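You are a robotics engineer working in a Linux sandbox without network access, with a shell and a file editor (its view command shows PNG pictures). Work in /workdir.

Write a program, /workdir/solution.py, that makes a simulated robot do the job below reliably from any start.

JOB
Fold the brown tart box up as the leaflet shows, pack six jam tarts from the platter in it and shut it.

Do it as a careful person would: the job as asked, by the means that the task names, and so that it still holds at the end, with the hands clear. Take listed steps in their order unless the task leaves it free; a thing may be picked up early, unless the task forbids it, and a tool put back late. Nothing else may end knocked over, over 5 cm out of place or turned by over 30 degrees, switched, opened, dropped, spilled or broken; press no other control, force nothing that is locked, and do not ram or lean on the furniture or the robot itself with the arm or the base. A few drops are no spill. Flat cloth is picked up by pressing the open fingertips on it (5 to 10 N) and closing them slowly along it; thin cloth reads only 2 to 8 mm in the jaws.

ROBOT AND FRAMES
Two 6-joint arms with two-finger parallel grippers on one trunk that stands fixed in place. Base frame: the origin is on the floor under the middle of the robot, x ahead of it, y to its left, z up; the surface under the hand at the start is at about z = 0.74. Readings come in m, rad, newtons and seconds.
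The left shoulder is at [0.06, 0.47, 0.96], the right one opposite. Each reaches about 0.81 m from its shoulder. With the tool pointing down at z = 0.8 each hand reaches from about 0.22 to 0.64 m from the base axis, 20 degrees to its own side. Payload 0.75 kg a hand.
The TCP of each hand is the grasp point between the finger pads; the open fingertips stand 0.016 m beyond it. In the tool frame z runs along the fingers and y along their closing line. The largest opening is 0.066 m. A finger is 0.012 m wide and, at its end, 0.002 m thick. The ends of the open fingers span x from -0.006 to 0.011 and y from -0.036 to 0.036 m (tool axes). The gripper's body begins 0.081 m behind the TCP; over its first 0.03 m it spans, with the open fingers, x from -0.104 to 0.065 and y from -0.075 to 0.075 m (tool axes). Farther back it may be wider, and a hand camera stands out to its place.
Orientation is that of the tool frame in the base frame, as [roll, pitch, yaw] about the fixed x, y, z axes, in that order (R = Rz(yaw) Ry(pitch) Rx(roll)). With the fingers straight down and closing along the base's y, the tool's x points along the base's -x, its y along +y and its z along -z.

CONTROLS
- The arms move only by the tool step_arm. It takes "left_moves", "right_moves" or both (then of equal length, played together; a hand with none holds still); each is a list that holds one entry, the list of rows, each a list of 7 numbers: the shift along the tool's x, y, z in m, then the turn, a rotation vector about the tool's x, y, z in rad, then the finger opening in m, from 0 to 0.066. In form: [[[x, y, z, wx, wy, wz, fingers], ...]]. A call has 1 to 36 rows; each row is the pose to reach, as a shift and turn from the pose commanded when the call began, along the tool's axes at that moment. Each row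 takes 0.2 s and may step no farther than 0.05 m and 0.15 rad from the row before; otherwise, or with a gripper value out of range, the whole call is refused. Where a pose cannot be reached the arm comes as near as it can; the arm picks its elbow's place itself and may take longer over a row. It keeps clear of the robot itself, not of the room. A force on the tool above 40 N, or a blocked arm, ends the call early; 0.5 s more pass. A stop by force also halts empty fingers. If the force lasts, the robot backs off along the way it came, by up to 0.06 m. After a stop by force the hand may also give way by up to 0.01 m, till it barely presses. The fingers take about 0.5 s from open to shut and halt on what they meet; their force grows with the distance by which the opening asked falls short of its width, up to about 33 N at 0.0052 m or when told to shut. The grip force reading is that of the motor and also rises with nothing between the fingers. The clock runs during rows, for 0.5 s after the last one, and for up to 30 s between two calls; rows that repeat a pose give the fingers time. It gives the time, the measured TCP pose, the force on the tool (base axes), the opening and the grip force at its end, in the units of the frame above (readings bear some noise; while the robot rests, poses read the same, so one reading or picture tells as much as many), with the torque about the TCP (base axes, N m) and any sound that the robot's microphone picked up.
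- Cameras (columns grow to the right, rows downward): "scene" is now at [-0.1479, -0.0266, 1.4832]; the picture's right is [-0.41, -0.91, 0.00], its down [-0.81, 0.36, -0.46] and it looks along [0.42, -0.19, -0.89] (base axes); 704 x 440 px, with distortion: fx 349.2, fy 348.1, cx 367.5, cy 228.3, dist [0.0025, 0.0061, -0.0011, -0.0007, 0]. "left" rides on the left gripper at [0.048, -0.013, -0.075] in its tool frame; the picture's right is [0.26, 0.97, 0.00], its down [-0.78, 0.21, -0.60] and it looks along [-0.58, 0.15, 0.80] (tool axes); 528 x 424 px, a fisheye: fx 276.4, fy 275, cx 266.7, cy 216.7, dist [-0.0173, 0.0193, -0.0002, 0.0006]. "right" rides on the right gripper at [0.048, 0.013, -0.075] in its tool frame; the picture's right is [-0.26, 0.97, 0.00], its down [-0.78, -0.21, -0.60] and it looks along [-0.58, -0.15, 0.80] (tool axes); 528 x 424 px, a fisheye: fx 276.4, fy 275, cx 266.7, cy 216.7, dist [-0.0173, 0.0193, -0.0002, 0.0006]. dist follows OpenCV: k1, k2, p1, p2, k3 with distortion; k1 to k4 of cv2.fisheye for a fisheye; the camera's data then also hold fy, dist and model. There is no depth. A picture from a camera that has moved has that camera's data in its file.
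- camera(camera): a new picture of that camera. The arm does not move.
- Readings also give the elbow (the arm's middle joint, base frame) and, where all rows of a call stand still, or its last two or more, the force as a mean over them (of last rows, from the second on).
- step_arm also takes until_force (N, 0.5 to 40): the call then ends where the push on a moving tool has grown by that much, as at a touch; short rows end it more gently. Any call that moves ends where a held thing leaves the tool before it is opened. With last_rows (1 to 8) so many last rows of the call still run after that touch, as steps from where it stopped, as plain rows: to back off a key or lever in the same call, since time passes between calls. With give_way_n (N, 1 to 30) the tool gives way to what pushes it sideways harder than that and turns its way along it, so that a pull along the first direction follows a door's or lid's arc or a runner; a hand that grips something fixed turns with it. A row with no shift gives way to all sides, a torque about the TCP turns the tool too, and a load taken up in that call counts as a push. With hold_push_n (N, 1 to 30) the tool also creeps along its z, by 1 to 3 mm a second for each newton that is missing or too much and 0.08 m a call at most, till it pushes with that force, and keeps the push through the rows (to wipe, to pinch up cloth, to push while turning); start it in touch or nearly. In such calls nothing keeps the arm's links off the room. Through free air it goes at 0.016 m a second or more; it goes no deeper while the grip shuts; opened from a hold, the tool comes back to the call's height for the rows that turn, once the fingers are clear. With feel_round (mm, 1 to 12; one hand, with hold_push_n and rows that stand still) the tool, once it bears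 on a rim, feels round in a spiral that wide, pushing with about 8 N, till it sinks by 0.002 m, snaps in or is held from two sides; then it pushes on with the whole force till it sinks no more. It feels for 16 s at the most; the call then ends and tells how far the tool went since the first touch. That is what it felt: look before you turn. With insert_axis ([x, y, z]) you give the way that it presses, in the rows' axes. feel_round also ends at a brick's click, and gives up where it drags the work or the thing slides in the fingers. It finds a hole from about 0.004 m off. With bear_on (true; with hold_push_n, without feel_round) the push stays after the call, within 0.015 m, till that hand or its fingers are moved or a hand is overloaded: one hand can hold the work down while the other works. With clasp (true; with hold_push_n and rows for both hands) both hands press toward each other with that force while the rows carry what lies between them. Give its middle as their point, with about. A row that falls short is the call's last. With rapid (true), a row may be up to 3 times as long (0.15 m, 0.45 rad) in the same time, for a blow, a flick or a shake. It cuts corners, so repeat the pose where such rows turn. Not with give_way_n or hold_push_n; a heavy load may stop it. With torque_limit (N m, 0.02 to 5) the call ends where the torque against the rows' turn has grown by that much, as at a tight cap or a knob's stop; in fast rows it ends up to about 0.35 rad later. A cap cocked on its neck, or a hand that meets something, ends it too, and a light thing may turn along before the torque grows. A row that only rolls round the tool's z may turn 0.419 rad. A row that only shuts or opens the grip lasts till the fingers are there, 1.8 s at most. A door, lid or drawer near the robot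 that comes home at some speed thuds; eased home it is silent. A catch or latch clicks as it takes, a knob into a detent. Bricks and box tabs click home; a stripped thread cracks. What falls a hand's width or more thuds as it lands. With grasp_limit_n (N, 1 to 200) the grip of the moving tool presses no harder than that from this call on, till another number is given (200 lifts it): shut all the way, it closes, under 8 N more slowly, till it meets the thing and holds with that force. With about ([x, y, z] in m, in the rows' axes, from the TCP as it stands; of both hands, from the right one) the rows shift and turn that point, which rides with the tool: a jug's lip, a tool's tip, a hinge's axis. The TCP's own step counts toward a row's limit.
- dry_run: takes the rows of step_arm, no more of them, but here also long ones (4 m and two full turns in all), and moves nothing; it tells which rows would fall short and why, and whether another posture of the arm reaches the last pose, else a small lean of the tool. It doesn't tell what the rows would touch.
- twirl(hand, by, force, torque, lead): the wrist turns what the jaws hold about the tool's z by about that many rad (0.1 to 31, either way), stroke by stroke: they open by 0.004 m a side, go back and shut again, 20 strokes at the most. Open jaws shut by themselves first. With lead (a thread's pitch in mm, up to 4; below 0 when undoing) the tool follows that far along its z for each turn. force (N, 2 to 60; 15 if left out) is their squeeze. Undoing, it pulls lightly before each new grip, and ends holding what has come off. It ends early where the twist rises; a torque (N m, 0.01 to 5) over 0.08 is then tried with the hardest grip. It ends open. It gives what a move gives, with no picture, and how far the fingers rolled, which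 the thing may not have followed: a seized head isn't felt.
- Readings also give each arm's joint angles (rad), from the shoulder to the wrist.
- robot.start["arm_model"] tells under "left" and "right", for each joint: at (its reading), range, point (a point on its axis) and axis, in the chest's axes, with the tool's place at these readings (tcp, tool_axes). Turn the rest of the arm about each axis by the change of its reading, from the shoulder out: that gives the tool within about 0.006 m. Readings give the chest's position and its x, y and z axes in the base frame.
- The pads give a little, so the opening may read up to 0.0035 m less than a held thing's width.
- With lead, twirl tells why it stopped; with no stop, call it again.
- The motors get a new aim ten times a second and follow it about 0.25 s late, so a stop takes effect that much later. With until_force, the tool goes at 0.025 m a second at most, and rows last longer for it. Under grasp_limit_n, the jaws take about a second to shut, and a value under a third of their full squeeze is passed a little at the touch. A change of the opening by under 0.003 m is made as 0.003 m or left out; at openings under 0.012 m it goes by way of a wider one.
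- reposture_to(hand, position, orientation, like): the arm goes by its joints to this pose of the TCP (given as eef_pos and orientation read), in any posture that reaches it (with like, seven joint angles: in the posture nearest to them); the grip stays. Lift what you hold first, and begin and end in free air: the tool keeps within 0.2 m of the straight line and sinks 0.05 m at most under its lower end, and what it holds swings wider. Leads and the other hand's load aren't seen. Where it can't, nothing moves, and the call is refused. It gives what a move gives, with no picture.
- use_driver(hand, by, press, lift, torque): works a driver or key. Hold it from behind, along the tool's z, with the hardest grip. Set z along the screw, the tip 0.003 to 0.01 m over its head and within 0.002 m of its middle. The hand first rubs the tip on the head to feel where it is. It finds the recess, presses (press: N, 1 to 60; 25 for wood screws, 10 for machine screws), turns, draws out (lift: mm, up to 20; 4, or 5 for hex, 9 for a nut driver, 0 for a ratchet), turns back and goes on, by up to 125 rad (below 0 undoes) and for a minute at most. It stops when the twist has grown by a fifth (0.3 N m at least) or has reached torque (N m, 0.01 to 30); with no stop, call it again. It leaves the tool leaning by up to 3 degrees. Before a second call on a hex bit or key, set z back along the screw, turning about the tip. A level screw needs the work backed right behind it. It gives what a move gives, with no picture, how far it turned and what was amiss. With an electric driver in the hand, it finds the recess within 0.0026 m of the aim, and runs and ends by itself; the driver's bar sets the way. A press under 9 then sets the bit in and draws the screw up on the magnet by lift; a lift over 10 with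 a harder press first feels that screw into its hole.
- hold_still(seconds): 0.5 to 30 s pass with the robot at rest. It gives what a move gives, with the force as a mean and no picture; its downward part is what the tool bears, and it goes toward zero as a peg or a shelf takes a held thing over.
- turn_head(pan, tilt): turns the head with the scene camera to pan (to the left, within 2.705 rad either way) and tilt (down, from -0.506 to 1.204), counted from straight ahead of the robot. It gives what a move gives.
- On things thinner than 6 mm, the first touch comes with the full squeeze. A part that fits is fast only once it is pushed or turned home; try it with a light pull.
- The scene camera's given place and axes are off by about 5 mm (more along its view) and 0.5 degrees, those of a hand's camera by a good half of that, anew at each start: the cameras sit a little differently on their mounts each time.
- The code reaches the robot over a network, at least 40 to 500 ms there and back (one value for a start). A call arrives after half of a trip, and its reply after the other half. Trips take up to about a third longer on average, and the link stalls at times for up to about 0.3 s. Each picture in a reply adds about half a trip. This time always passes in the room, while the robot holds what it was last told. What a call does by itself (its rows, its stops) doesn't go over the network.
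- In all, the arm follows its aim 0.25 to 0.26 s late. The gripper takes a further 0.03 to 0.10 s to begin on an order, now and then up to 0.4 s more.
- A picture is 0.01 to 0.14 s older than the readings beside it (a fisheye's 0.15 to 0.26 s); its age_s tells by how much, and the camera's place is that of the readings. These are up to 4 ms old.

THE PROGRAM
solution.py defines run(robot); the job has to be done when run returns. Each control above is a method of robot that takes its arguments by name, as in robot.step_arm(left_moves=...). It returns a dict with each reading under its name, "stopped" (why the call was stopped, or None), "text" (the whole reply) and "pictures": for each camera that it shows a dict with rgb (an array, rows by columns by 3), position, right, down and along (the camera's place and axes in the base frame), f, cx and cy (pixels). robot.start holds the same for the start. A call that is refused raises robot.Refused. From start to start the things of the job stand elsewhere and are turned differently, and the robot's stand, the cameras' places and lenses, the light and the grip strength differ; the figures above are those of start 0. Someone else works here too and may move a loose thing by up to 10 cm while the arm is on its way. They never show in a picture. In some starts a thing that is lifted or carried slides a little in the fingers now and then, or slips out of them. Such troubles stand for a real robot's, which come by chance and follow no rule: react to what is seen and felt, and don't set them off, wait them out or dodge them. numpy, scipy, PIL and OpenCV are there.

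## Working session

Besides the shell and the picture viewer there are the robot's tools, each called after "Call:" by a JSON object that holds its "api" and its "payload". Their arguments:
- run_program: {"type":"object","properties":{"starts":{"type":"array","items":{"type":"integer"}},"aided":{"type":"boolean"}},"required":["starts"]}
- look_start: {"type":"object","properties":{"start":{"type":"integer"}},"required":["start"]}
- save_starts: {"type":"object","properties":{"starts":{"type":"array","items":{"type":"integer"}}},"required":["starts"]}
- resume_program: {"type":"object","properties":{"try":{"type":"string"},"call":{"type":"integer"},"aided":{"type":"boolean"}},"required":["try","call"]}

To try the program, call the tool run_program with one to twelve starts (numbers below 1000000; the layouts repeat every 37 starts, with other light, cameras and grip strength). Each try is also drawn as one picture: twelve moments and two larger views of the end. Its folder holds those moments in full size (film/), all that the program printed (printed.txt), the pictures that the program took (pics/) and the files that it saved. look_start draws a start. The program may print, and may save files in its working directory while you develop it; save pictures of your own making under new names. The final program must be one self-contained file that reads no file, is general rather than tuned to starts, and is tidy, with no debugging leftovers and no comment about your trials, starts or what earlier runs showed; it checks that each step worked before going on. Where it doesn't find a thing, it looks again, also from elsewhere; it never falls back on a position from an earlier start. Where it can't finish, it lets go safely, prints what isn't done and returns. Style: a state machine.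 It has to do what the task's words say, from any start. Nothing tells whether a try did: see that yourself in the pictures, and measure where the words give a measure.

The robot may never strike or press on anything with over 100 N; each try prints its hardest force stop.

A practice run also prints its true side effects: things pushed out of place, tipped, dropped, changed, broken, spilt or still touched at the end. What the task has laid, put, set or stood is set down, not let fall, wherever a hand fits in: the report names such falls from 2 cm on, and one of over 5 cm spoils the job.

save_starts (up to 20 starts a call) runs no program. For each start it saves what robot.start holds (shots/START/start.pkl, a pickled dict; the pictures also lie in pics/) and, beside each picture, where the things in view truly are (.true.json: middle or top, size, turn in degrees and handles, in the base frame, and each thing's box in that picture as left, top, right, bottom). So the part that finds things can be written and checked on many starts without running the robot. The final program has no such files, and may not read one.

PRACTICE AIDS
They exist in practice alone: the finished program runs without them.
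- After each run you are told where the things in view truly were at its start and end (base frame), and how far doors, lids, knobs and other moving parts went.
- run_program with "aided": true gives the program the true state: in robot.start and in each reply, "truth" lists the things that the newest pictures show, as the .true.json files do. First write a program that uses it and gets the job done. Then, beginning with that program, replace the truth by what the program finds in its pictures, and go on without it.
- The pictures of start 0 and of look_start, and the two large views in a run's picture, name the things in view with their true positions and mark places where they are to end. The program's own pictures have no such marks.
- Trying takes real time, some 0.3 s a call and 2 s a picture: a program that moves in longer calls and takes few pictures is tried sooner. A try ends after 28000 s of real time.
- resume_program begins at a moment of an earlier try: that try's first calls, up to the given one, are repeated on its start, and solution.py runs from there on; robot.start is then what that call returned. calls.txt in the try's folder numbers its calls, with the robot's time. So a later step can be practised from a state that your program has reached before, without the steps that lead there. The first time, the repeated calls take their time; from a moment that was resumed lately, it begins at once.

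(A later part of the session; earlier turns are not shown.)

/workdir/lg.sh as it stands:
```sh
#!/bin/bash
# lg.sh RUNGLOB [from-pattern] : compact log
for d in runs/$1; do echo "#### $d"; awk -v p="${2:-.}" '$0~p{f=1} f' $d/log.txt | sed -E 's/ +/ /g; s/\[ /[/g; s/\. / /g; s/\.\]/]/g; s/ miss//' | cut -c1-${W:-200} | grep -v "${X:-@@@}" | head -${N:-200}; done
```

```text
truly, at the start (base frame, m): brown tart box middle [0.377, -0.086, 0.741], turned 156.0 degrees; jam tart middle [0.48, 0.23, 0.761], turned -40.0 degrees; brown tart box inside top [0.376, -0.087, 0.743], turned 156.0 degrees; jam tart middle [0.303, 0.216, 0.761], turned -50.0 degrees; jam tart middle [0.394, 0.221, 0.761], turned -63.0 degrees; jam tart middle [0.382, 0.308, 0.761], turned -80.0 degrees; jam tart middle [0.3, 0.299, 0.761], turned -38.0 degrees; jam tart middle [0.476, 0.317, 0.761], turned -4.0 degrees; brown tart box front wall middle [0.427, 0.027, 0.741], turned to -0.0 degrees (shut 90.0, open 0.0); brown tart box right side middle [0.269, -0.037, 0.741], turned to 0.0 degrees (shut 90.0, open 0.0); brown tart box right front ear middle [0.32, 0.077, 0.741], turned to 0.0 degrees (shut 90.0, open 0.0); brown tart box wall top middle [0.437, 0.05, 0.741], turned to 0.0 degrees (shut 90.0, open 0.0); brown tart box inner wall middle [0.447, 0.072, 0.741], turned to 0.0 degrees (shut 90.0, open 0.0); brown tart box left side middle [0.485, -0.134, 0.741], turned to 0.0 degrees (shut 90.0, open 0.0); brown tart box left front ear middle [0.536, -0.02, 0.741], turned to 0.0 degrees (shut 90.0, open 0.0); brown tart box back wall middle [0.327, -0.198, 0.741], turned to -0.0 degrees (shut 90.0, open 0.0)
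truly, at the end (base frame, m): brown tart box middle [0.411, -0.161, 0.741], turned 180.0 degrees; jam tart middle [0.444, -0.219, 0.754], turned -101.0 degrees; brown tart box inside top [0.411, -0.162, 0.743], turned 180.0 degrees; jam tart middle [0.371, -0.219, 0.754], turned -5.0 degrees; jam tart middle [0.443, -0.159, 0.754], turned -62.0 degrees; jam tart middle [0.37, -0.168, 0.754], turned -79.0 degrees; jam tart middle [0.444, -0.102, 0.754], turned -52.0 degrees; jam tart middle [0.4, 0.236, 0.761], turned 164.0 degrees; brown tart box lid flap middle [0.41, -0.5, 0.813], turned to 48.3 degrees (shut 90.0, open 0.0); brown tart box right lid wing middle [0.32, -0.397, 0.792], turned to 94.2 degrees (shut 90.0, open 0.0); brown tart box lid middle [0.41, -0.398, 0.775], turned to -1.4 degrees (shut 90.0, open 0.0); brown tart box left lid wing middle [0.503, -0.397, 0.792], turned to 89.4 degrees (shut 90.0, open 0.0); brown tart box right back ear middle [0.338, -0.26, 0.763], turned to 88.2 degrees (shut 90.0, open 0.0); brown tart box back wall middle [0.411, -0.283, 0.747], turned to 14.9 degrees (shut 90.0, open 0.0); platter middle [0.389, 0.266, 0.745], turned -85.0 degrees; brown tart box left back ear middle [0.483, -0.261, 0.763], turned to 86.3 degrees (shut 90.0, open 0.0)
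truly, parts that move: brown tart box front wall turns from 90 (shut) to 0 (open) degrees: -0 at the start, -0 to 90.7 on the way, 89.4 at the end; brown tart box right side turns from 90 (shut) to 0 (open) degrees: 0 at the start, 0 to 129.5 on the way, 88.6 at the end; brown tart box right front ear turns from 90 (shut) to 0 (open) degrees: 0 at the start, 0 to 90.2 on the way, 89.5 at the end; brown tart box wall top turns from 90 (shut) to 0 (open) degrees: 0 at the start, 0 to 82.1 on the way, 82.1 at the end; brown tart box inner wall turns from 90 (shut) to 0 (open) degrees: 0 at the start, 0 to 125.4 on the way, 96.9 at the end; brown tart box left side turns from 90 (shut) to 0 (open) degrees: 0 at the start, -0.1 to 135.6 on the way, 88.9 at the end; brown tart box left front ear turns from 90 (shut) to 0 (open) degrees: 0 at the start, -1.4 to 90 on the way, 89.5 at the end; brown tart box back wall turns from 90 (shut) to 0 (open) degrees: -0 at the start, -2.8 to 25.5 on the way, 14.9 at the end
Trying again, as the left hand lost its hold.
Trying again, as not all six tarts can be found.
Trying again, as not all six tarts can be found.
Trying again, as not all six tarts can be found.
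Trying again, as not all six tarts can be found.
Trying again, as not all six tarts can be found.
Trying again, as not all six tarts can be found.
Trying again, as not all six tarts can be found.
Trying again, as not all six tarts can be found.
Trying again, as not all six tarts can be found.
Trying again, as not all six tarts can be found.
Trying again, as not all six tarts can be found.
Giving up: the tarts are not all packed, and nothing after that is done.

start 32: the program ran to its end; ended at 1236 s after 664 calls; force stops 1, the hardest at 40 N; side effects: none; picture: runs/152_start32/film.png
truly, at the start (base frame, m): brown tart box middle [0.312, -0.268, 0.741], turned 149.0 degrees; jam tart middle [0.442, 0.234, 0.761], turned 19.0 degrees; brown tart box inside top [0.311, -0.27, 0.743], turned 149.0 degrees; jam tart middle [0.325, 0.19, 0.761], turned -21.0 degrees; jam tart middle [0.366, 0.274, 0.761], turned 55.0 degrees; jam tart middle [0.364, 0.074, 0.761], turned 9.0 degrees; jam tart middle [0.291, 0.114, 0.761], turned 21.0 degrees; jam tart middle [0.406, 0.155, 0.761], turned -4.0 degrees; platter middle [0.365, 0.174, 0.745], turned -26.0 degrees; brown tart box right front ear middle [0.275, -0.1, 0.741], turned to 0.0 degrees (shut 90.0, open 0.0); brown tart box wall top middle [0.388, -0.141, 0.741], turned to 0.0 degrees (shut 90.0, open 0.0); brown tart box front wall middle [0.375, -0.162, 0.741], turned to -0.0 degrees (shut 90.0, open 0.0); brown tart box inner wall middle [0.4, -0.12, 0.741], turned to 0.0 degrees (shut 90.0, open 0.0); brown tart box right side middle [0.21, -0.208, 0.741], turned to 0.0 degrees (shut 90.0, open 0.0); brown tart box left front ear middle [0.477, -0.221, 0.741], turned to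 -0.0 degrees (shut 90.0, open 0.0); brown tart box left side middle [0.413, -0.329, 0.741], turned to 0.0 degrees (shut 90.0, open 0.0)
truly, at the end (base frame, m): brown tart box inside top [0.387, -0.159, 0.743], turned -179.0 degrees; brown tart box back wall middle [0.389, -0.259, 0.763], turned to 87.2 degrees (shut 90.0, open 0.0); brown tart box lid middle [0.387, -0.164, 0.781], turned to 94.7 degrees (shut 90.0, open 0.0); brown tart box right lid wing middle [0.295, -0.164, 0.764], turned to 91.6 degrees (shut 90.0, open 0.0); brown tart box right side middle [0.29, -0.159, 0.763], turned to 89.4 degrees (shut 90.0, open 0.0); platter middle [0.366, 0.174, 0.745], turned -25.0 degrees
truly, parts that move: brown tart box right front ear turns from 90 (shut) to 0 (open) degrees: 0 at the start, -0.3 to 90 on the way, 89.5 at the end; brown tart box wall top turns from 90 (shut) to 0 (open) degrees: 0 at the start, -0.1 to 86.3 on the way, 86.1 at the end; brown tart box front wall turns from 90 (shut) to 0 (open) degrees: -0 at the start, -0 to 90.7 on the way, 89.3 at the end; brown tart box inner wall turns from 90 (shut) to 0 (open) degrees: 0 at the start, 0 to 125.9 on the way, 92.9 at the end; brown tart box right side turns from 90 (shut) to 0 (open) degrees: 0 at the start, -0.1 to 134.4 on the way, 89.4 at the end; brown tart box left front ear turns from 90 (shut) to 0 (open) degrees: -0 at the start, -0.8 to 89.9 on the way, 89.5 at the end; brown tart box left side turns from 90 (shut) to 0 (open) degrees: 0 at the start, -0.1 to 134.9 on the way, 89.4 at the end; brown tart box right back ear turns from 90 (shut) to 0 (open) degrees: 0 at the start, -0.1 to 165.2 on the way, 88.8 at the end
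Trying again, as the left hand slid off the inner wall.
```

```bash
cd /workdir; N=80 W=230 ./lg.sh 152_start26; grep -n "PRINT" runs/152_start31/log.txt | head -3
```

```text
#### runs/152_start26
 0 0.0 == survey
 6 8.1 fit s [73] at [440.5 -122.7 -26.6] err [-0.5 1.3 0.4] 
 6 8.1 fit s [74] at [443.9 -123.5 -26.2] err [2.9 0.5 0.8] 
 6 8.1 fit s [73] at [440.5 -122.7 -26.7] err [-0.5 1.3 0.3] 
 6 8.1 fit s [73] at [444.1 -123.4 -26.3] err [3.1 0.6 0.7] 
 6 8.1 fit s [73] at [440.5 -122.7 -26.7] err [-0.5 1.3 0.3] 
 6 8.1 fit s [73] at [440.5 -122.5 -26.7] err [-0.5 1.5 0.3] 
 6 8.1 fit s [73] at [440.5 -122.6 -26.7] err [-0.5 1.4 0.3] 
 6 8.1 == learn_right_arm
 6 8.1 > calibrate right
 9 13.8 fit sr [77 50] at [445.4 -123.1 -26.2] err [4.4 0.9 0.8] 
 10 13.8 fit s [77] at [440 -122.8 -26.6] err [-1 1.2 0.4] 
 10 13.8 fit s [77] at [440 -122.7 -26.6] err [-1 1.3 0.4] 
 13 18.2 fit sr [80 57] at [450.3 -121.5 -26 ] err [9.3 2.5 1 ] 
 14 18.2 fit s [79] at [439.9 -122.8 -26.6] err [-1.1 1.2 0.4] 
 17 23.5 fit sr [74 20] at [437.4 -116.9 -26.8] err [-3.6 7.1 0.2] 
 18 23.5 fit s [73] at [439.7 -123 -26.6] err [-1.3 1 0.4] 
 18 23.5 fit s [73] at [443.7 -122.7 -26.6] err [2.7 1.3 0.4] 
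 18 23.5 fit s [73] at [439.8 -123.1 -26.6] err [-1.2 0.9 0.4] 
 18 23.5 fit s [73] at [443.7 -122.7 -26.6] err [2.7 1.3 0.4] 
 18 23.5 fit s [73] at [439.7 -123 -26.6] err [-1.3 1 0.4] 
 18 23.5 < calibrate 0
 18 23.5 > calibrate right
 21 29.5 fit sr [82 65] at [454.4 -119.2 -25.8] err [13.4 4.8 1.2] 
 22 29.5 fit s [81] at [439.8 -123 -26.6] err [-1.2 1 0.4] 
 25 36.0 fit sr [80 64] at [448.3 -122.9 -26.1] err [7.3 1.1 0.9] 
 26 36.0 fit s [78] at [439.9 -123.2 -26.5] err [-1.1 0.8 0.5] 
 29 42.0 fit sr [74 53] at [448.2 -122.5 -26 ] err [7.2 1.5 1 ] 
 30 42.0 fit s [75] at [439.8 -123.3 -26.5] err [-1.2 0.7 0.5] 
 30 42.0 fit s [74] at [443.6 -122.6 -26.1] err [2.6 1.4 0.9] 
 30 42.0 fit s [75] at [439.9 -123.3 -26.5] err [-1.1 0.7 0.5] fbe-3/0
 30 42.0 fit s [75] at [443.7 -122.6 -26.1] err [2.7 1.4 0.9] fbe-3/0
 30 42.0 fit s [75] at [439.8 -123.3 -26.5] err [-1.2 0.7 0.5] 
 30 42.0 < calibrate 0
 30 42.0 PRINT Trying again, as the right hand's camera doesn't show the blank.
 34 50.5 fit s [73] at [439.4 -123.3 -26.6] err [-1.6 0.7 0.4] 
 34 50.5 fit s [74] at [443.5 -122.7 -26.1] err [2.5 1.3 0.9] 
 34 50.5 fit s [73] at [439.4 -123.2 -26.6] err [-1.6 0.8 0.4] 
 34 50.5 fit s [74] at [443.5 -122.7 -26.1] err [2.5 1.3 0.9] 
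 34 50.5 fit s [73] at [439.4 -123.2 -26.6] err [-1.6 0.8 0.4] 
 34 50.5 fit s [73] at [439.3 -123.2 -26.6] err [-1.7 0.8 0.4] 
 34 50.5 fit s [73] at [439.4 -123.2 -26.6] err [-1.6 0.8 0.4] nw4/0
 34 50.5 == learn_right_arm
 34 50.5 > calibrate right
 37 56.2 fit sr [77 65] at [447.9 -122.2 -26 ] err [6.9 1.8 1 ] 
 38 56.2 fit s [77] at [439.4 -123.4 -26.6] err [-1.6 0.6 0.4] 
 38 56.2 fit s [77] at [439.5 -123.3 -26.6] err [-1.5 0.7 0.4] 
 41 60.6 fit sr [77 58] at [445.9 -121.6 -26.2] err [4.9 2.4 0.8] 
 42 60.6 fit s [78] at [439.4 -123.4 -26.6] err [-1.6 0.6 0.4] 
 42 60.6 fit s [78] at [439.4 -123.3 -26.6] err [-1.6 0.7 0.4] nbe4/0
 45 65.9 fit sr [73 19] at [434.1 -124.2 -26.8] err [-6.9 -0.2 0.2] 
 46 65.9 fit s [74] at [439.4 -123.4 -26.6] err [-1.6 0.6 0.4] 
 46 65.9 fit s [74] at [443.1 -125.2 -26.3] err [2.1 -1.2 0.7] 
 46 65.9 fit s [73] at [439.4 -123.4 -26.6] err [-1.6 0.6 0.4] 
 46 65.9 fit s [74] at [443 -125.2 -26.3] err [2 -1.2 0.7] 
 46 65.9 fit s [74] at [439.4 -123.4 -26.6] err [-1.6 0.6 0.4] 
 46 65.9 < calibrate 0
 46 65.9 > calibrate right
 49 71.7 fit sr [82 22] at [428 -133.4 -27.3] err [-13 -9.4 -0.3] 
 50 71.7 fit s [82] at [439.5 -123.4 -26.5] err [-1.5 0.6 0.5] 
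 53 78.0 fit sr [80 38] at [439.7 -124.6 -26.5] err [-1.3 -0.6 0.5] 
 54 78.0 fit s [78] at [439.5 -123.4 -26.5] err [-1.5 0.6 0.5] 
 57 84.0 fit sr [76 49] at [445.7 -121.9 -26.1] err [4.7 2.1 0.9] 
 58 84.0 fit s [74] at [439.3 -123.5 -26.5] err [-1.7 0.5 0.5] 
 58 84.0 fit s [74] at [443.2 -122.7 -26.1] err [2.2 1.3 0.9] 
 58 84.0 fit s [74] at [439.4 -123.5 -26.5] err [-1.6 0.5 0.5] 
 58 84.0 fit s [75] at [443.2 -122.8 -26.1] err [2.2 1.2 0.9] 
 58 84.0 fit s [74] at [439.3 -123.5 -26.5] err [-1.7 0.5 0.5] 
 58 84.0 < calibrate 0
 58 84.0 PRINT Trying again, as the right hand's camera doesn't show the blank.
 62 92.2 fit s [74] at [439.1 -123.4 -26.5] err [-1.9 0.6 0.5] 
 62 92.2 fit s [74] at [443 -122.9 -26.1] err [2 1.1 0.9] 
 62 92.2 fit s [74] at [439 -123.4 -26.5] err [-2 0.6 0.5] 
 62 92.2 fit s [74] at [443 -122.9 -26.1] err [2 1.1 0.9] 
 62 92.2 fit s [74] at [439 -123.4 -26.5] err [-2 0.6 0.5] 
 62 92.2 fit s [74] at [439.1 -123.4 -26.5] err [-1.9 0.6 0.5] 
 62 92.2 fit s [73] at [439 -123.4 -26.6] err [-2 0.6 0.4] 
 62 92.2 == learn_right_arm
 62 92.2 > calibrate right
 65 97.8 fit sr [76 74] at [448.8 -121.8 -25.9] err [7.8 2.2 1.1] 
543: 599 1227.4 PRINT Trying again, as the left hand lost its hold.
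547: 611 1247.2 PRINT Trying again, as not all six tarts can be found.
551: 621 1259.5 PRINT Trying again, as not all six tarts can be found.
```

```bash
cd /workdir; ls runs/152_start26 runs/152_start26/pics runs/152_start26/rec | head -80; cat src/e_estimate.py
```

```text
runs/152_start26:
calls.txt
ck
film
film.png
log.txt
pics
printed.txt
rec
solution.py

runs/152_start26/pics:
000_left.json
000_left.png
000_right.json
000_right.png
000_scene.json
000_scene.png
005_scene.json
005_scene.png
007_scene.json
007_scene.png
010_scene.json
010_scene.png
011_right.json
011_right.png
012_scene.json
012_scene.png
014_scene.json
014_scene.png
015_right.json
015_right.png
016_scene.json
016_scene.png
018_scene.json
018_scene.png
019_right.json
019_right.png
020_scene.json
020_scene.png
022_scene.json
022_scene.png
023_right.json
023_right.png
024_scene.json
024_scene.png
026_scene.json
026_scene.png
027_right.json
027_right.png
028_scene.json
028_scene.png
030_scene.json
030_scene.png
031_right.json
031_right.png
032_scene.json
032_scene.png
037_scene.json
037_scene.png
040_scene.json
040_scene.png
041_right.json
041_right.png
042_scene.json
042_scene.png
044_scene.json
044_scene.png
045_right.json
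045_right.png
046_scene.json
046_scene.png
048_scene.json
048_scene.png
049_right.json
049_right.png
050_scene.json
050_scene.png
052_scene.json
052_scene.png
# ---------------------------------------------------------------- the estimate

SCENE = slice(0, 6)
OFFSETS = {"left": slice(6, 12), "right": slice(20, 26)}
FLEX = {"left": slice(12, 14), "right": slice(26, 28)}
MOUNT = {"left": slice(14, 20), "right": slice(28, 34)}
BOX = slice(34, 37)                         # x, y and yaw
ANGLE = {name: BOX.stop + i for i, name in enumerate(FOLDS)}
STATES = BOX.stop + len(FOLDS)
JITTER = np.array([0.5 * MM] * 3 + [0.15 * DEG] * 3)        # what the model misses of a hand camera's pose
# The outline of a finger's end as the hand's camera sees it: tool x and z, in the plane of its pad.
FINGER_BESIDE_CAMERA = np.array([(19.2, -11.5), (9.3, 16.2), (-1.0, 16.3), (-2.4, 2.8)]) * MM
FINGER_ACROSS = np.array([(14.6, -1.3), (9.3, 16.2), (-1.0, 16.3), (-3.7, 4.1)]) * MM


class Estimate:
    """A Kalman filter over the cameras' and joints' errors, the box's pose and its folds."""

    def __init__(self):
        self.x = np.zeros(STATES)
        spread = np.full(STATES, 0.3 * DEG)
        spread[SCENE] = [6 * MM] * 3 + [0.6 * DEG] * 3
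        for hand in HANDS:
            spread[OFFSETS[hand]] = np.array([1.5, 1, 1, 4, 2, 2]) * DEG
            spread[FLEX[hand]] = 0.05 * DEG
            self.x[FLEX[hand]] = np.array([0.01, -0.12]) * DEG
            spread[MOUNT[hand]] = [2.5 * MM] * 3 + [0.3 * DEG] * 3
        self.cov = np.diag(spread ** 2)
        self.last_seen = self.angles

    def joint_error(self, hand, q):
        error = self.x[OFFSETS[hand]].copy()
        error[1:3] += self.x[FLEX[hand]] * gravity_torque(hand, q)[1:3]
        return error

    def true_joints(self, hand, reading):
        return reading + self.joint_error(hand, reading)

    def reading_for(self, hand, q):
        return q - self.joint_error(hand, q - self.x[OFFSETS[hand]])

    def place_camera(self, picture, jitter=np.zeros(6)):
        """Sets the picture's true pose; returns how its shift and turn follow the states."""
        follow = np.zeros((6, STATES))
        eye, axes = picture.mount
        if picture.camera == "scene":
            eye, axes = eye + self.x[SCENE][:3], rot(self.x[SCENE][3:]) @ axes
            follow[:, SCENE] = np.eye(6)
        else:
            hand = picture.camera
            tcp, tool, points, joint_axes = chain(hand, self.true_joints(hand, picture.joints))
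            mount = self.x[MOUNT[hand]]
            eye, axes = tcp + tool @ (eye + mount[:3]), tool @ rot(mount[3:]) @ axes
            jacobian = np.r_[cross(joint_axes, eye - points).T, joint_axes.T]
            follow[:, OFFSETS[hand]] = jacobian
            follow[:, FLEX[hand]] = (jacobian * gravity_torque(hand, picture.joints))[:, 1:3]
            follow[:, MOUNT[hand]] = np.kron(np.eye(2), tool)
        picture.eye, picture.axes = eye + jitter[:3], rot(jitter[3:]) @ axes
        return follow

    def fit_fingers(self, picture, width):
        """Learns how a hand's camera sits from where it sees the fingertips; returns how many it saw."""
        hand, mount = picture.camera, MOUNT[picture.camera]
        found = 0
        for side, outline in ((-SIDE[hand], FINGER_BESIDE_CAMERA), (SIDE[hand], FINGER_ACROSS)):
            corners = np.insert(outline, 1, side * width / 2, axis=1)

            def seen(error):
                picture.eye, picture.axes = picture.mount[0] + error[:3], rot(error[3:]) @ picture.mount[1]
                return picture.project(corners)

            pixels = seen(self.x[mount])
            along = np.linspace(0.1, 0.9, 9)[:, None]
            points = np.concatenate([a + (b - a) * along for a, b in zip(pixels, pixels[1:])])
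            normals = np.repeat(unit(np.diff(pixels, axis=0))[:, ::-1] * [1, -1], len(along), axis=0)
            normals *= np.sign(((points - (pixels[0] + pixels[3]) / 2) * normals).sum(1))[:, None]
            shift, score = np.zeros(2), 0
            for reach, step, layer, most in ((28, 1, picture.light, 0.7), (1.5, 0.15, np.exp(picture.light), 255)):
                grid = shift + np.array(list(itertools.product(np.arange(-reach, reach + step / 2, step), repeat=2)))
                spots = points + grid[:, None]
                scores = np.clip(read_map(layer, spots + step ** 0.2 * 1.4 * normals)
                                 - read_map(layer, spots - step ** 0.2 * 1.4 * normals), 0, most).mean(1)
                shift, score = grid[scores.argmax()], score or scores.max()
            if score < 0.55:
                continue
            jacobian = np.zeros((2, STATES))
            jacobian[:, mount] = np.column_stack([(seen(self.x[mount] + 1e-5 * e) - pixels)[1:3].mean(0) / 1e-5
                                                  for e in np.eye(6)])
            gain = self.cov @ jacobian.T @ np.linalg.inv(jacobian @ self.cov @ jacobian.T + 0.7 ** 2 * np.eye(2))
            self.x += gain @ shift
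            self.cov -= gain @ jacobian @ self.cov
            found += 1
        self.place_camera(picture)
        return found

    @property
    def place(self):
        """The box's x, y and yaw."""
        return self.x[BOX].copy()

    @property
    def angles(self):
        """The folds in degrees."""
        return {name: self.x[ANGLE[name]] / DEG for name in FOLDS}

    def doubt(self, fold):
        return np.sqrt(self.cov[ANGLE[fold], ANGLE[fold]]) / DEG

    def poses(self):
        return panel_poses(table_frame(self.place), self.angles)

    def forget(self, index, value, spread):
        self.x[index] = value
        self.cov[index, :] = self.cov[:, index] = 0
        self.cov[index, index] = spread ** 2

    def expect(self, fold, angle, spread):
        self.forget(ANGLE[fold], angle * DEG, spread * DEG)

    def doubt_folds(self):
        """After a step has gone wrong, its folds may be anywhere between what was seen and what was expected."""
        for fold, angle in self.angles.items():
            seen = self.last_seen[fold]
            self.expect(fold, (angle + seen) / 2, abs(angle - seen) / 3 + max(self.doubt(fold), 2))

    def put_box(self, place, spread):
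        for k, value, s in zip(range(BOX.start, BOX.stop), place, (spread, spread, 4 * spread)):
            self.forget(k, value, s)

    def loosen_box(self, spread):
        self.cov[BOX, BOX] += np.diag([spread, spread, 4 * spread]) ** 2


# ---------------------------------------------------------------- fitting the box to pictures

class Sight:
    """The box's edges as one picture should show them."""

    def __init__(self, estimate, picture, panels=NAMES, jitter=np.zeros(6)):
        self.picture, self.follow = picture, estimate.place_camera(picture, jitter)
        self.poses, self.origin = estimate.poses(), table_frame(estimate.place)[0]
        bend = np.r_[np.pi, estimate.x[BOX.stop:]][EDGE_FOLD]
        index = np.flatnonzero(np.isin(EDGE_PANEL, [NAMES.index(name) for name in panels]) & (bend > 25 * DEG))
        turn, shift = (np.array([self.poses[name][k] for name in NAMES])[EDGE_PANEL[index]] for k in (0, 1))
        middle = np.einsum("nij,nj->ni", turn, EDGE_POINT[index]) + shift
        outward = np.einsum("nij,nj->ni", turn, EDGE_NORMAL[index])
        side = np.sign(((picture.eye - middle) * turn[:, :, 2]).sum(1))[:, None]
        face, bend = turn[:, :, 2] * side, bend[index, None]
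        valley = (EDGE_FOLD[index, None] > 0) & (side > 0)
        points = middle + HALF_CARD * (face - valley * np.tan(np.minimum(bend, 2.1) / 2) * outward)
        corner = np.where(valley, points, middle + HALF_CARD * (np.cos(bend) * face + np.sin(bend) * outward))
        distance = np.linalg.norm(points - picture.eye, axis=1)
        pixels = picture.project(points)
        along = picture.project(points + cross(outward, face) * MM) - pixels
        normal = unit(along)[:, ::-1] * [1, -1]
        scale = ((picture.project(points + outward * MM) - pixels) * normal).sum(1)
        normal *= np.sign(scale)[:, None]
        rim = np.clip(((picture.project(corner) - pixels) * normal).sum(1), 0, 14)
        seen = (abs(scale) > 0.1 * picture.focal[0] * MM / distance) & (read_map(picture.inside, pixels) > 0.99)
        seen &= first_hit(self.poses, picture.eye, unit(points - picture.eye)) > distance - 2 * MM
        self.index, self.points, self.pixels, self.along, self.normal, self.rim, self.distance = (
            part[seen] for part in (index, points, pixels, along, normal, rim, distance))
        beyond = picture.rays(self.pixels + self.normal * (self.rim + 2.5)[:, None])
        self.outline = np.isinf(first_hit(self.poses, picture.eye, beyond))
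        self.crease = EDGE_FOLD[self.index] > 0
        # Points that lie close together in the picture, or on one long edge, tell little more than one would.
        numbers = EDGE_NUMBER[self.index]
        self.weight = (np.minimum(1, np.linalg.norm(self.along, axis=1) * 1.5)
                       / np.sqrt(np.maximum(1, np.bincount(numbers)[numbers] / 8))
                       * np.where(self.crease & ~self.outline, 0.5, 1))

    def jacobian(self):
        """How far each point moves along its normal, in pixels, per state and per jitter of the camera."""
        slope = np.stack([((self.picture.project(self.points + 1e-5 * e) - self.pixels) * self.normal).sum(1) / 1e-5
                          for e in np.eye(3)], 1)
        by_camera = -np.c_[slope, cross(self.points - self.picture.eye, slope)]
        jacobian = by_camera @ self.follow
        jacobian[:, BOX] = np.c_[slope[:, :2], cross(self.points - self.origin, slope)[:, 2]]
        for fold in FOLDS:
            (r, t), panel = self.poses[fold], PANELS[fold]
            rows = np.isin(EDGE_PANEL[self.index], [NAMES.index(name) for name in carried_by(fold)])
            jacobian[rows, ANGLE[fold]] = cross(self.points[rows] - t - r @ panel.pivot, slope[rows]) @ r @ panel.axis
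        return jacobian, by_camera

    def evidence(self, offsets):
        """How much the picture speaks for (up to 1) or against each edge point at offsets along its normal."""
        picture, rim = self.picture, self.rim[:, None]

        def at(layer, outward):
            spots = self.pixels[:, None] + self.normal[:, None] * (offsets + outward)[..., None]
            return sum(read_map(layer, spots + self.along[:, None] * k) for k in (-2.2, 0, 2.2)) / 3

        inner, outer = at(picture.card, -2.0), at(picture.card, rim + 1.5)
        colour = np.minimum(at(picture.card, rim - 1.5), inner + 0.2) - outer
        light = (abs(at(picture.light, -1.2) - at(picture.light, np.minimum(1.2, rim / 2)))
                 + abs(at(picture.light, np.maximum(rim - 1.2, rim / 2)) - at(picture.light, rim + 1.2))) / 0.35
        light = light / np.hypot(1, light / 1.2) * ramp(inner, 0.25, 0.6)
        strength = np.where(self.outline[:, None], 1.2 * colour + 0.25 * light,
                            np.maximum(0.8 * light * ramp(outer, 0.1, 0.5), 0.5 * colour))
        clear = np.minimum(at(picture.clear, -2.0), at(picture.clear, rim + 2)) > 0.9
        return (np.clip(strength, 0, 1.3) - 0.25 - 0.4 * at(picture.table, -3.0)) * clear


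def spread_of(jacobian, cov):
    return np.sqrt(np.maximum(((jacobian @ cov) * jacobian).sum(1), 0))


class Fit:
    """Finds the box and its folds in pictures, near what is expected, and updates the estimate."""

    def __init__(self, estimate, pictures):
        self.estimate, self.pictures = estimate, pictures
        self.prior = estimate.x.copy(), estimate.cov.copy()
        self.doubt = estimate.cov.copy()        # how far off the estimate may still be
        self.search_pose()
        for fold in FOLDS:
            if self.doubt[ANGLE[fold], ANGLE[fold]] > (2.4 * DEG) ** 2:
                self.search_fold(fold)
        self.search_pose()
        self.refine()

    def undo(self):
        self.estimate.x, self.estimate.cov = (part.copy() for part in self.prior)

    def search_pose(self, reach=70):
        """Tries a grid over the three ways in which the box as a whole may be farthest off."""
        sights = [Sight(self.estimate, picture) for picture in self.pictures]
        jacobian = np.vstack([sight.jacobian()[0] for sight in sights])
        weight = np.concatenate([sight.weight for sight in sights])
        if len(weight) < 12:
            return
        evidence = np.vstack([sight.evidence(np.arange(-reach, reach + 1.0)[None]) for sight in sights])
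        values, vectors = np.linalg.eigh(self.doubt[:BOX.stop, :BOX.stop])
        root = np.pad(vectors * np.sqrt(np.maximum(values, 0)), ((0, len(FOLDS)), (0, 0)))
        ways = root @ np.linalg.svd(jacobian @ root * weight[:, None], full_matrices=False)[2][:3].T
        ticks = np.linspace(-3.6, 3.6, 19)
        self.doubt -= (1 - 0.25 ** 2) * ways @ ways.T
        blur = np.hypot(0.7, spread_of(jacobian, self.doubt))
        likely = np.zeros(evidence.shape, np.float32)
        for width in 2.0 ** np.arange(-0.5, 5, 0.5):
            rows = blur > width / 1.2
            if rows.any():
                smooth = cv2.GaussianBlur(np.exp(2.5 * evidence[rows]), (2 * int(3 * width) + 1, 1), width)
                likely[rows] = np.log(smooth) * weight[rows, None]
        grid = np.array(list(itertools.product(ticks, repeat=3)))
        columns = np.clip(np.rint(jacobian @ ways @ grid.T) + reach, 0, 2 * reach).astype(int)
        score = np.take_along_axis(likely, columns, 1).sum(0) - 0.8 * (grid ** 2).sum(1)
        self.estimate.x += ways @ grid[score.argmax()]

    def search_fold(self, fold):
        """Tries one fold at angles around the expected one."""
        estimate, k = self.estimate, ANGLE[fold]
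        expected, spread = estimate.x[k], np.sqrt(self.doubt[k, k])
        step = max(2 * DEG, spread / 4)
        self.doubt[k, :] = self.doubt[:, k] = 0
        self.doubt[k, k] = (0.4 * step) ** 2
        scores = {}
        for angle in np.arange(max(expected - 3.4 * spread, min(expected, 0) - 4 * DEG), expected + 3.5 * spread, step):
            estimate.x[k], scores[angle] = angle, -0.3 * ((angle - expected) / spread) ** 2
            for picture in self.pictures:
                sight = Sight(estimate, picture, carried_by(fold))
                blur = np.hypot(0.6, spread_of(sight.jacobian()[0], self.doubt))[:, None]
                ticks = np.linspace(-2, 2, 11)
                likely = np.exp(2.5 * sight.evidence(blur * ticks)) @ unit(np.exp(-ticks ** 2 / 4)) ** 2
                scores[angle] += np.log(likely) @ sight.weight / 2.5
        estimate.x[k] = max(scores, key=scores.get)
        self.doubt[k, k] = (0.7 * step) ** 2

    def refine(self, rounds=6):
        """Gauss-Newton steps toward the nearest edges, in narrowing windows."""
        estimate, count = self.estimate, len(self.pictures)
        jitter = np.concatenate([JITTER * (0.3 if p.camera == "scene" else 1) for p in self.pictures])
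        prior_x = np.r_[self.prior[0], 0 * jitter]
        prior_information = np.linalg.inv(block_diag(self.prior[1], np.diag(jitter ** 2)))
        x = np.r_[estimate.x, 0 * jitter]
        for k in range(rounds):
            self.sights, parts = [], []
            for i, picture in enumerate(self.pictures):
                sight = Sight(estimate, picture, jitter=x[STATES + 6 * i:][:6])
                jacobian, by_camera = sight.jacobian()
                window = np.clip(2.5 * spread_of(jacobian, self.doubt) * 0.6 ** k, 2.0 + 2.0 * 0.6 ** k, 30)
                ticks = np.linspace(-1, 1, int(np.clip(5 * window.max(initial=0), 21, 121)))
                evidence = sight.evidence(ticks * window[:, None])
                best = (evidence - 0.2 * ticks ** 2).argmax(1)
                sight.strength = evidence[np.arange(len(best)), best] * (abs(ticks[best]) < 1)
                noise = np.hypot(0.5, 0.4 * MM * picture.focal[0] / sight.distance)
                parts.append((np.c_[jacobian, np.kron(np.eye(count)[i], by_camera)], ticks[best] * window, window,
                              ramp(sight.strength, 0.05, 0.4) * sight.weight ** 2 / 2 / noise ** 2))
                self.sights.append(sight)
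            jacobian, miss, window, weight = (np.concatenate(part) for part in zip(*parts))
            step = np.zeros(len(x))
            for _ in range(4):
                robust = weight / (1 + ((miss - jacobian @ step) / (0.4 * window)) ** 2) ** 2
                information = prior_information + jacobian.T @ (jacobian * robust[:, None])
                step = np.linalg.solve(information, jacobian.T @ (robust * miss) + prior_information @ (prior_x - x))
            x += step
            estimate.x = x[:STATES].copy()
        cov = np.linalg.inv(information)[:STATES, :STATES]
        estimate.cov = (cov + cov.T) / 2

    def agreement(self, panels=NAMES):
        """For each picture, the share of the panels' outline that it bears out; NaN if it shows too little."""
        shares = []
        for sight in self.sights:
            rows = sight.outline & (sight.strength != 0) & np.isin(np.take(NAMES, EDGE_PANEL[sight.index]), panels)
            shares.append((sight.strength[rows] > 0.15).mean() if rows.sum() > 10 else np.nan)
        return np.array(shares)

    def support(self, panel):
        """The share of a panel's cut edges that is borne out, in the picture that agrees least; NaN if unseen."""
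        shares = []
        for sight in self.sights:
            rows = (EDGE_PANEL[sight.index] == NAMES.index(panel)) & (sight.strength != 0)
            rows &= sight.outline if sight.picture.camera == "scene" else ~sight.crease
            if rows.sum() >= 8:
                shares.append((sight.strength[rows] > 0.15).mean())
        return min(shares, default=np.nan)

    @property
    def score(self):
        return sum(sight.strength @ sight.weight for sight in self.sights)


def search_box(estimate, picture, reach=0.15, turn=0.7):
    """Looks for the box, folded as it is, farther from where it was; returns the best place."""
    sight, place = Sight(estimate, picture), estimate.place
    edge = np.flatnonzero(sight.outline)[::2]
    evidence = ((picture.card - picture.table) * picture.clear).astype(np.float32)
    rays = [picture.rays(sight.pixels[edge] + sight.normal[edge] * offset) for offset in (-4, 5)]
    inner, outer = (picture.eye + ray * sight.distance[edge, None] - sight.origin for ray in rays)
    best = (-np.inf, place)
    for scale in (1, 0.15):
        ticks, centre = np.linspace(-reach, reach, 31 if scale == 1 else 13) * scale, best[1]
        origins = np.array([(centre[0] + dx, centre[1] + dy, TABLE_Z) for dx in ticks for dy in ticks])
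        for yaw in centre[2] + np.linspace(-turn, turn, 21 if scale == 1 else 9) * scale:
            scores = [read_map(evidence, picture.project(origins[:, None] + points @ rot_z(yaw - place[2]).T)).sum(1)
                      for points in (inner, outer)]
            k = (scores[0] - scores[1]).argmax()
            best = max(best, ((scores[0] - scores[1])[k], np.r_[origins[k, :2], yaw]), key=lambda option: option[0])
    return best[1]
```

View /workdir/runs/152_start26/film.png

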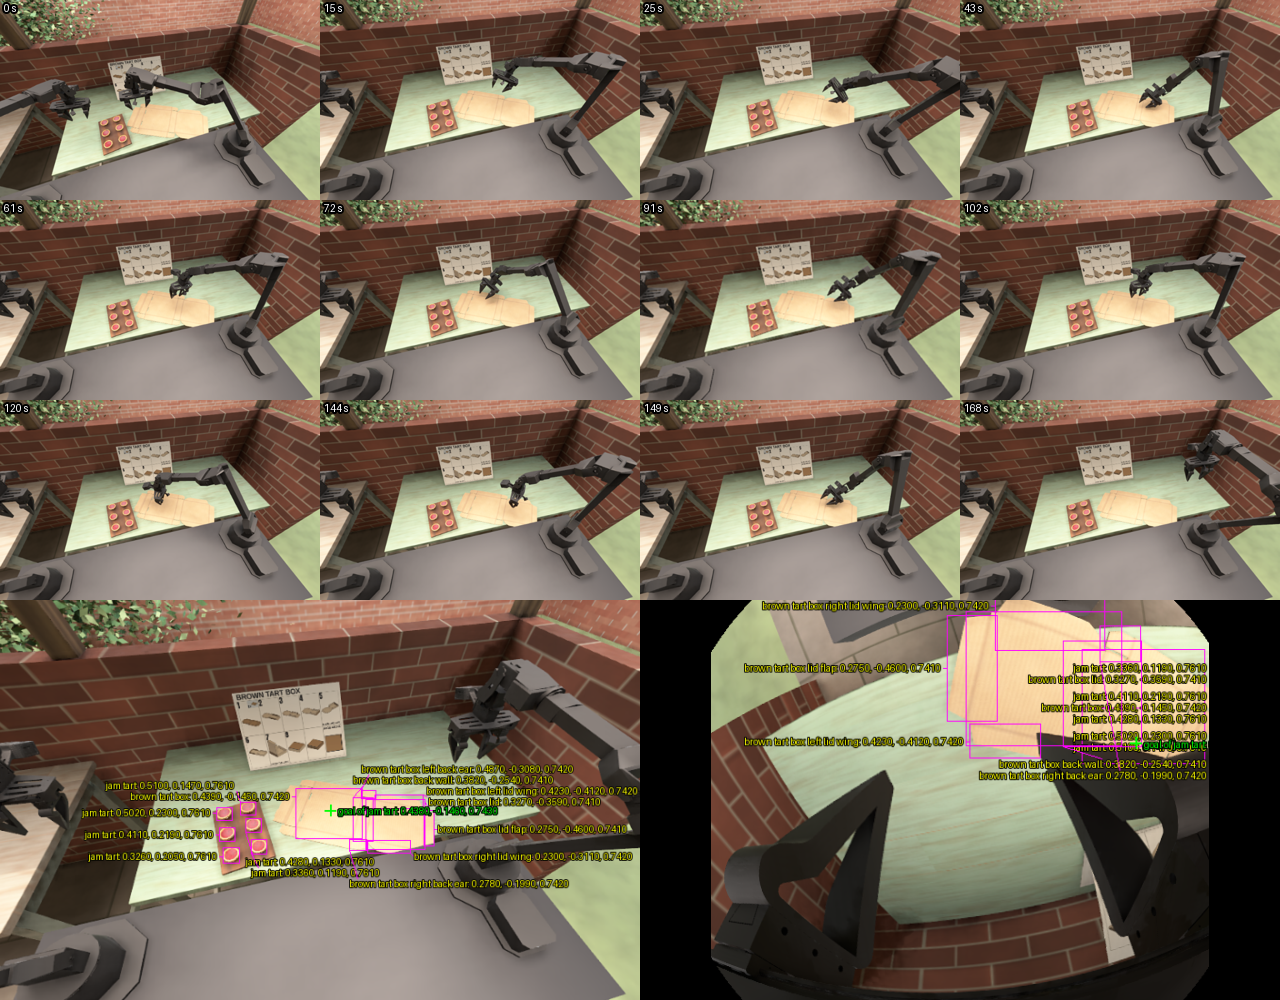

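```bash
cd /workdir; cat src/c_pictures.py; cat t/refit.py; ls runs/152_start26/rec | head; sed -n 1,200p dev/har.py | grep -n "rec" 
```

```text
# ---------------------------------------------------------------- pictures

def ramp(value, zero, one):
    return np.clip((value - zero) / (one - zero), 0, 1).astype(np.float32)


def read_map(layer, pixels):
    """A layer's values at pixels; zero outside the picture."""
    flat = np.clip(pixels.reshape(-1, 2), -9, 9999).astype(np.float32)
    flat = np.pad(flat, ((0, -len(flat) % 512 + 512), (0, 0))).reshape(-1, 512, 2)
    values = cv2.remap(layer, flat, None, cv2.INTER_LINEAR)
    return values.ravel()[:pixels.size // 2].reshape(pixels.shape[:-1])


def morph(layer, operation, size):
    return cv2.morphologyEx(layer.astype(np.float32), operation, np.ones((size, size), np.uint8))


class Picture:
    """One picture with its lens, and maps of what its colours stand for."""

    def __init__(self, camera, data, joints=None, tool=None):
        self.camera, self.joints = camera, joints
        self.focal = np.array([data["f"], data["fy"]])
        self.centre = np.array([data["cx"], data["cy"]])
        self.dist = np.asarray(data["dist"], float)
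        self.fisheye = data["model"] == "fisheye"
        self.eye = np.asarray(data["position"], float)
        u, _, vt = np.linalg.svd(np.column_stack([data["right"], data["down"], data["along"]]))
        self.axes = u @ vt
        if tool is None:
            self.mount = (self.eye, self.axes)
        else:
            self.mount = (tool[1].T @ (self.eye - tool[0]), tool[1].T @ self.axes)
        smooth = cv2.GaussianBlur(np.asarray(data["rgb"], np.float32), (0, 0), 0.7) + 6
        self.light = np.log(smooth[..., :2].mean(2))
        self.chroma = np.log(smooth[..., [0, 2]] / smooth[..., 1:2])
        self.inside = np.ones(self.light.shape, np.float32)

    def sort_colours(self, palette):
        """`warm` runs from the table's colour (0) to the card's (1); `blue` runs across that."""
        table, card = palette
        step = card - table
        self.warm = ((self.chroma - table) @ step / (step @ step)).astype(np.float32)
        self.blue = ((self.chroma - table) @ [-step[1], step[0]] / (step @ step)).astype(np.float32)
        warm, blue = cv2.medianBlur(self.warm, 3), cv2.medianBlur(self.blue, 3)
        self.shade = self.light - np.percentile(self.light, 85)
        robot = (self.shade < -1.9) | ((self.shade < -0.7) & (warm < 0.62) & (blue > 0.3))
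        self.clear = 1 - morph(morph(robot, cv2.MORPH_OPEN, 4), cv2.MORPH_DILATE, 4)
        self.card = ramp(self.warm, 0.1, 0.9) * ramp(blue, 0.45, 0.2) * ramp(warm, 1.75, 1.45)
        self.table = ramp(warm, 0.55, 0.3) * ramp(abs(blue), 0.4, 0.22)

    def project(self, points):
        c = (np.asarray(points, float) - self.eye) @ self.axes
        d = self.dist
        if self.fisheye:
            r = np.hypot(c[..., 0], c[..., 1]) + 1e-12
            angle = np.minimum(np.arctan2(r, c[..., 2]), 1.6)
            a2 = angle ** 2
            xy = c[..., :2] * (angle * (1 + a2 * (d[0] + a2 * (d[1] + a2 * (d[2] + a2 * d[3])))) / r)[..., None]
        else:
            x, y = np.moveaxis(np.clip(c[..., :2] / np.maximum(c[..., 2:], 1e-3), -2, 2), -1, 0)
            r2 = x * x + y * y
            k = 1 + r2 * (d[0] + r2 * (d[1] + r2 * d[4]))
            xy = np.stack([x * k + 2 * d[2] * x * y + d[3] * (r2 + 2 * x * x),
                           y * k + d[2] * (r2 + 2 * y * y) + 2 * d[3] * x * y], -1)
        return xy * self.focal + self.centre

    def rays(self, pixels):
        if not len(pixels):
            return np.zeros((0, 3))
        matrix = np.array([[self.focal[0], 0, self.centre[0]], [0, self.focal[1], self.centre[1]], [0, 0, 1]])
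        undistort = cv2.fisheye.undistortPoints if self.fisheye else cv2.undistortPoints
        flat = undistort(np.asarray(pixels, float).reshape(-1, 1, 2), matrix, self.dist).reshape(-1, 2)
        return unit(np.c_[flat, np.ones(len(flat))] @ self.axes.T)

    def colours_at(self, points):
        """The chroma at those of some points that are in the picture and not dark."""
        pixels = self.project(points).reshape(-1, 2)
        pixels = pixels[read_map(self.light, pixels) > np.percentile(self.light, 85) - 0.6]
        return np.column_stack([read_map(np.ascontiguousarray(self.chroma[..., k]), pixels) for k in (0, 1)])


class Plan:
    """A grid of points on a level plane, for maps of a picture as seen from straight above."""

    def __init__(self, low, high, step, z):
        self.step = step
        xs, ys = (np.arange(a, b, step) for a, b in zip(low, high))
        self.points = np.stack([*np.meshgrid(xs, ys, indexing="ij"), np.full((len(xs), len(ys)), z)], -1)

    def view(self, picture, layer):
        return read_map(layer, picture.project(self.points))

    def match(self, evidence, outlines, yaws, border=0.02):
        """Where a flat shape has most evidence inside and least around it: score, place and turn."""
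        size = int((max(np.linalg.norm(outline, axis=1).max() for outline in outlines) + border) / self.step) + 2
        best = (-np.inf, None, None)
        for yaw in yaws:
            shape = np.zeros((2 * size + 1, 2 * size + 1), np.uint8)
            for outline in outlines:
                corners = (outline @ rot_z(yaw)[:2, :2].T / self.step + size)[:, ::-1]
                cv2.fillPoly(shape, [np.round(corners * 8).astype(np.int32)], 1, shift=3)
            around = morph(shape, cv2.MORPH_DILATE, 2 * int(border / self.step) + 1) - shape
            pattern = (shape / shape.sum() - around / around.sum()).astype(np.float32) / 2
            score = cv2.filter2D(evidence.astype(np.float32), -1, pattern, borderType=cv2.BORDER_CONSTANT)
            index = np.unravel_index(score.argmax(), score.shape)
            if score[index] > best[0]:
                best = (float(score[index]), self.points[index][:2], yaw)
        return best
"""python refit.py RUN n [n..] : replays Scene.match on recorded fits"""
from common import *
import sol
def short(f): return ''.join(w[0] for w in f.split()) if ' ' in f else f[:3]
def load(run,n):
    d='/workdir/runs/'+run;f=pickle.load(open(d+'/rec/f%04d_0.pkl'%n,'rb'))
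    recs=sorted(glob.glob(d+'/rec/p*.pkl'));pngs=sorted(glob.glob(d+'/pics/*.png'),key=lambda p:int(os.path.basename(p).split('_')[0]))
    pngs=pngs[len(pngs)-len(recs):];pics=[]
    for k in f['pics']:
        i=recs.index(d+'/rec/p%04d.pkl'%k);r=pickle.load(open(recs[i],'rb'));assert r['camera'] in pngs[i],(pngs[i],r['camera'])
        rgb=cv2.imread(pngs[i])[...,::-1];p=Picture(r['camera'],dict(r['data'],rgb=rgb),r['joints'],r['tool']);p.sort_colours(r['palette']);p.rgb=rgb;p.png=pngs[i];pics.append(p)
    return f,pics
def show(fit,e,f):
    A,T=e.angles,f['T'];b=f['box']
    print('  ',(fit.agreement()*100).round(),'err',None if b is None else (e.place-b[:3])/[MM,MM,DEG],' '.join(short(k)+'%.0f'%A[k]+('/%.0f'%T[k] if k in T else '')+('*' if k in T and abs(T[k]-A[k])>5 else '') for k in FOLDS if abs(A[k])>2.5 or abs(T.get(k,0))>2.5))
if __name__=='__main__':
    ofit=Fit.__init__
    for n in map(int,sys.argv[2:]):
        f,pics=load(sys.argv[1],n);sc=Scene.__new__(Scene);e=sc.estimate=Estimate();e.x,e.cov=(a.copy() for a in f['prior'])
        for p in pics: e.place_camera(p)
        def init(s,*a): ofit(s,*a);show(s,e,f)
        Fit.__init__=init;print(n,[p.png[-14:] for p in pics]);fit=sc.match(pics);print(' result');fit and show(fit,e,f)
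f0006_0.pkl
f0006_1.pkl
f0006_2.pkl
f0006_3.pkl
f0006_4.pkl
f0006_5.pkl
f0006_6.pkl
f0009_0.pkl
f0010_0.pkl
f0010_1.pkl
1:"""Practice harness: logs, records pictures, saves and restores checkpoints."""
5:np.set_printoptions(precision=1,suppress=True,linewidth=220)
44:        p.rec=dict(camera=camera,data=d,n=SPY.n,joints=p.joints,tool=None if camera=='scene' else self.arms[camera].tool_reading,palette=self.palettes[camera],width=None if camera=='scene' else self.arms[camera].width,tarts=SPY.tarts)
45:        pickle.dump(p.rec,open('rec/p%04d.pkl'%SPY.n,'wb'));return p
50:        pickle.dump(dict(prior=self.prior,x=e.x,cov=e.cov,pics=[p.rec['n'] for p in pictures],T=T,box=b),open('rec/f%04d_%d.pkl'%(SPY.n,len(glob.glob('rec/f%04d*'%SPY.n))),'wb'))
87:    f=pickle.load(open([f for f in sorted(glob.glob(d+'/rec/f*.pkl')) if int(os.path.basename(f)[1:5])<=n][-1],'rb'))
94:    os.makedirs('ck',exist_ok=True);os.makedirs('rec',exist_ok=True);LOG=open('log.txt','w');SPY=Spy(robot);patch()
```

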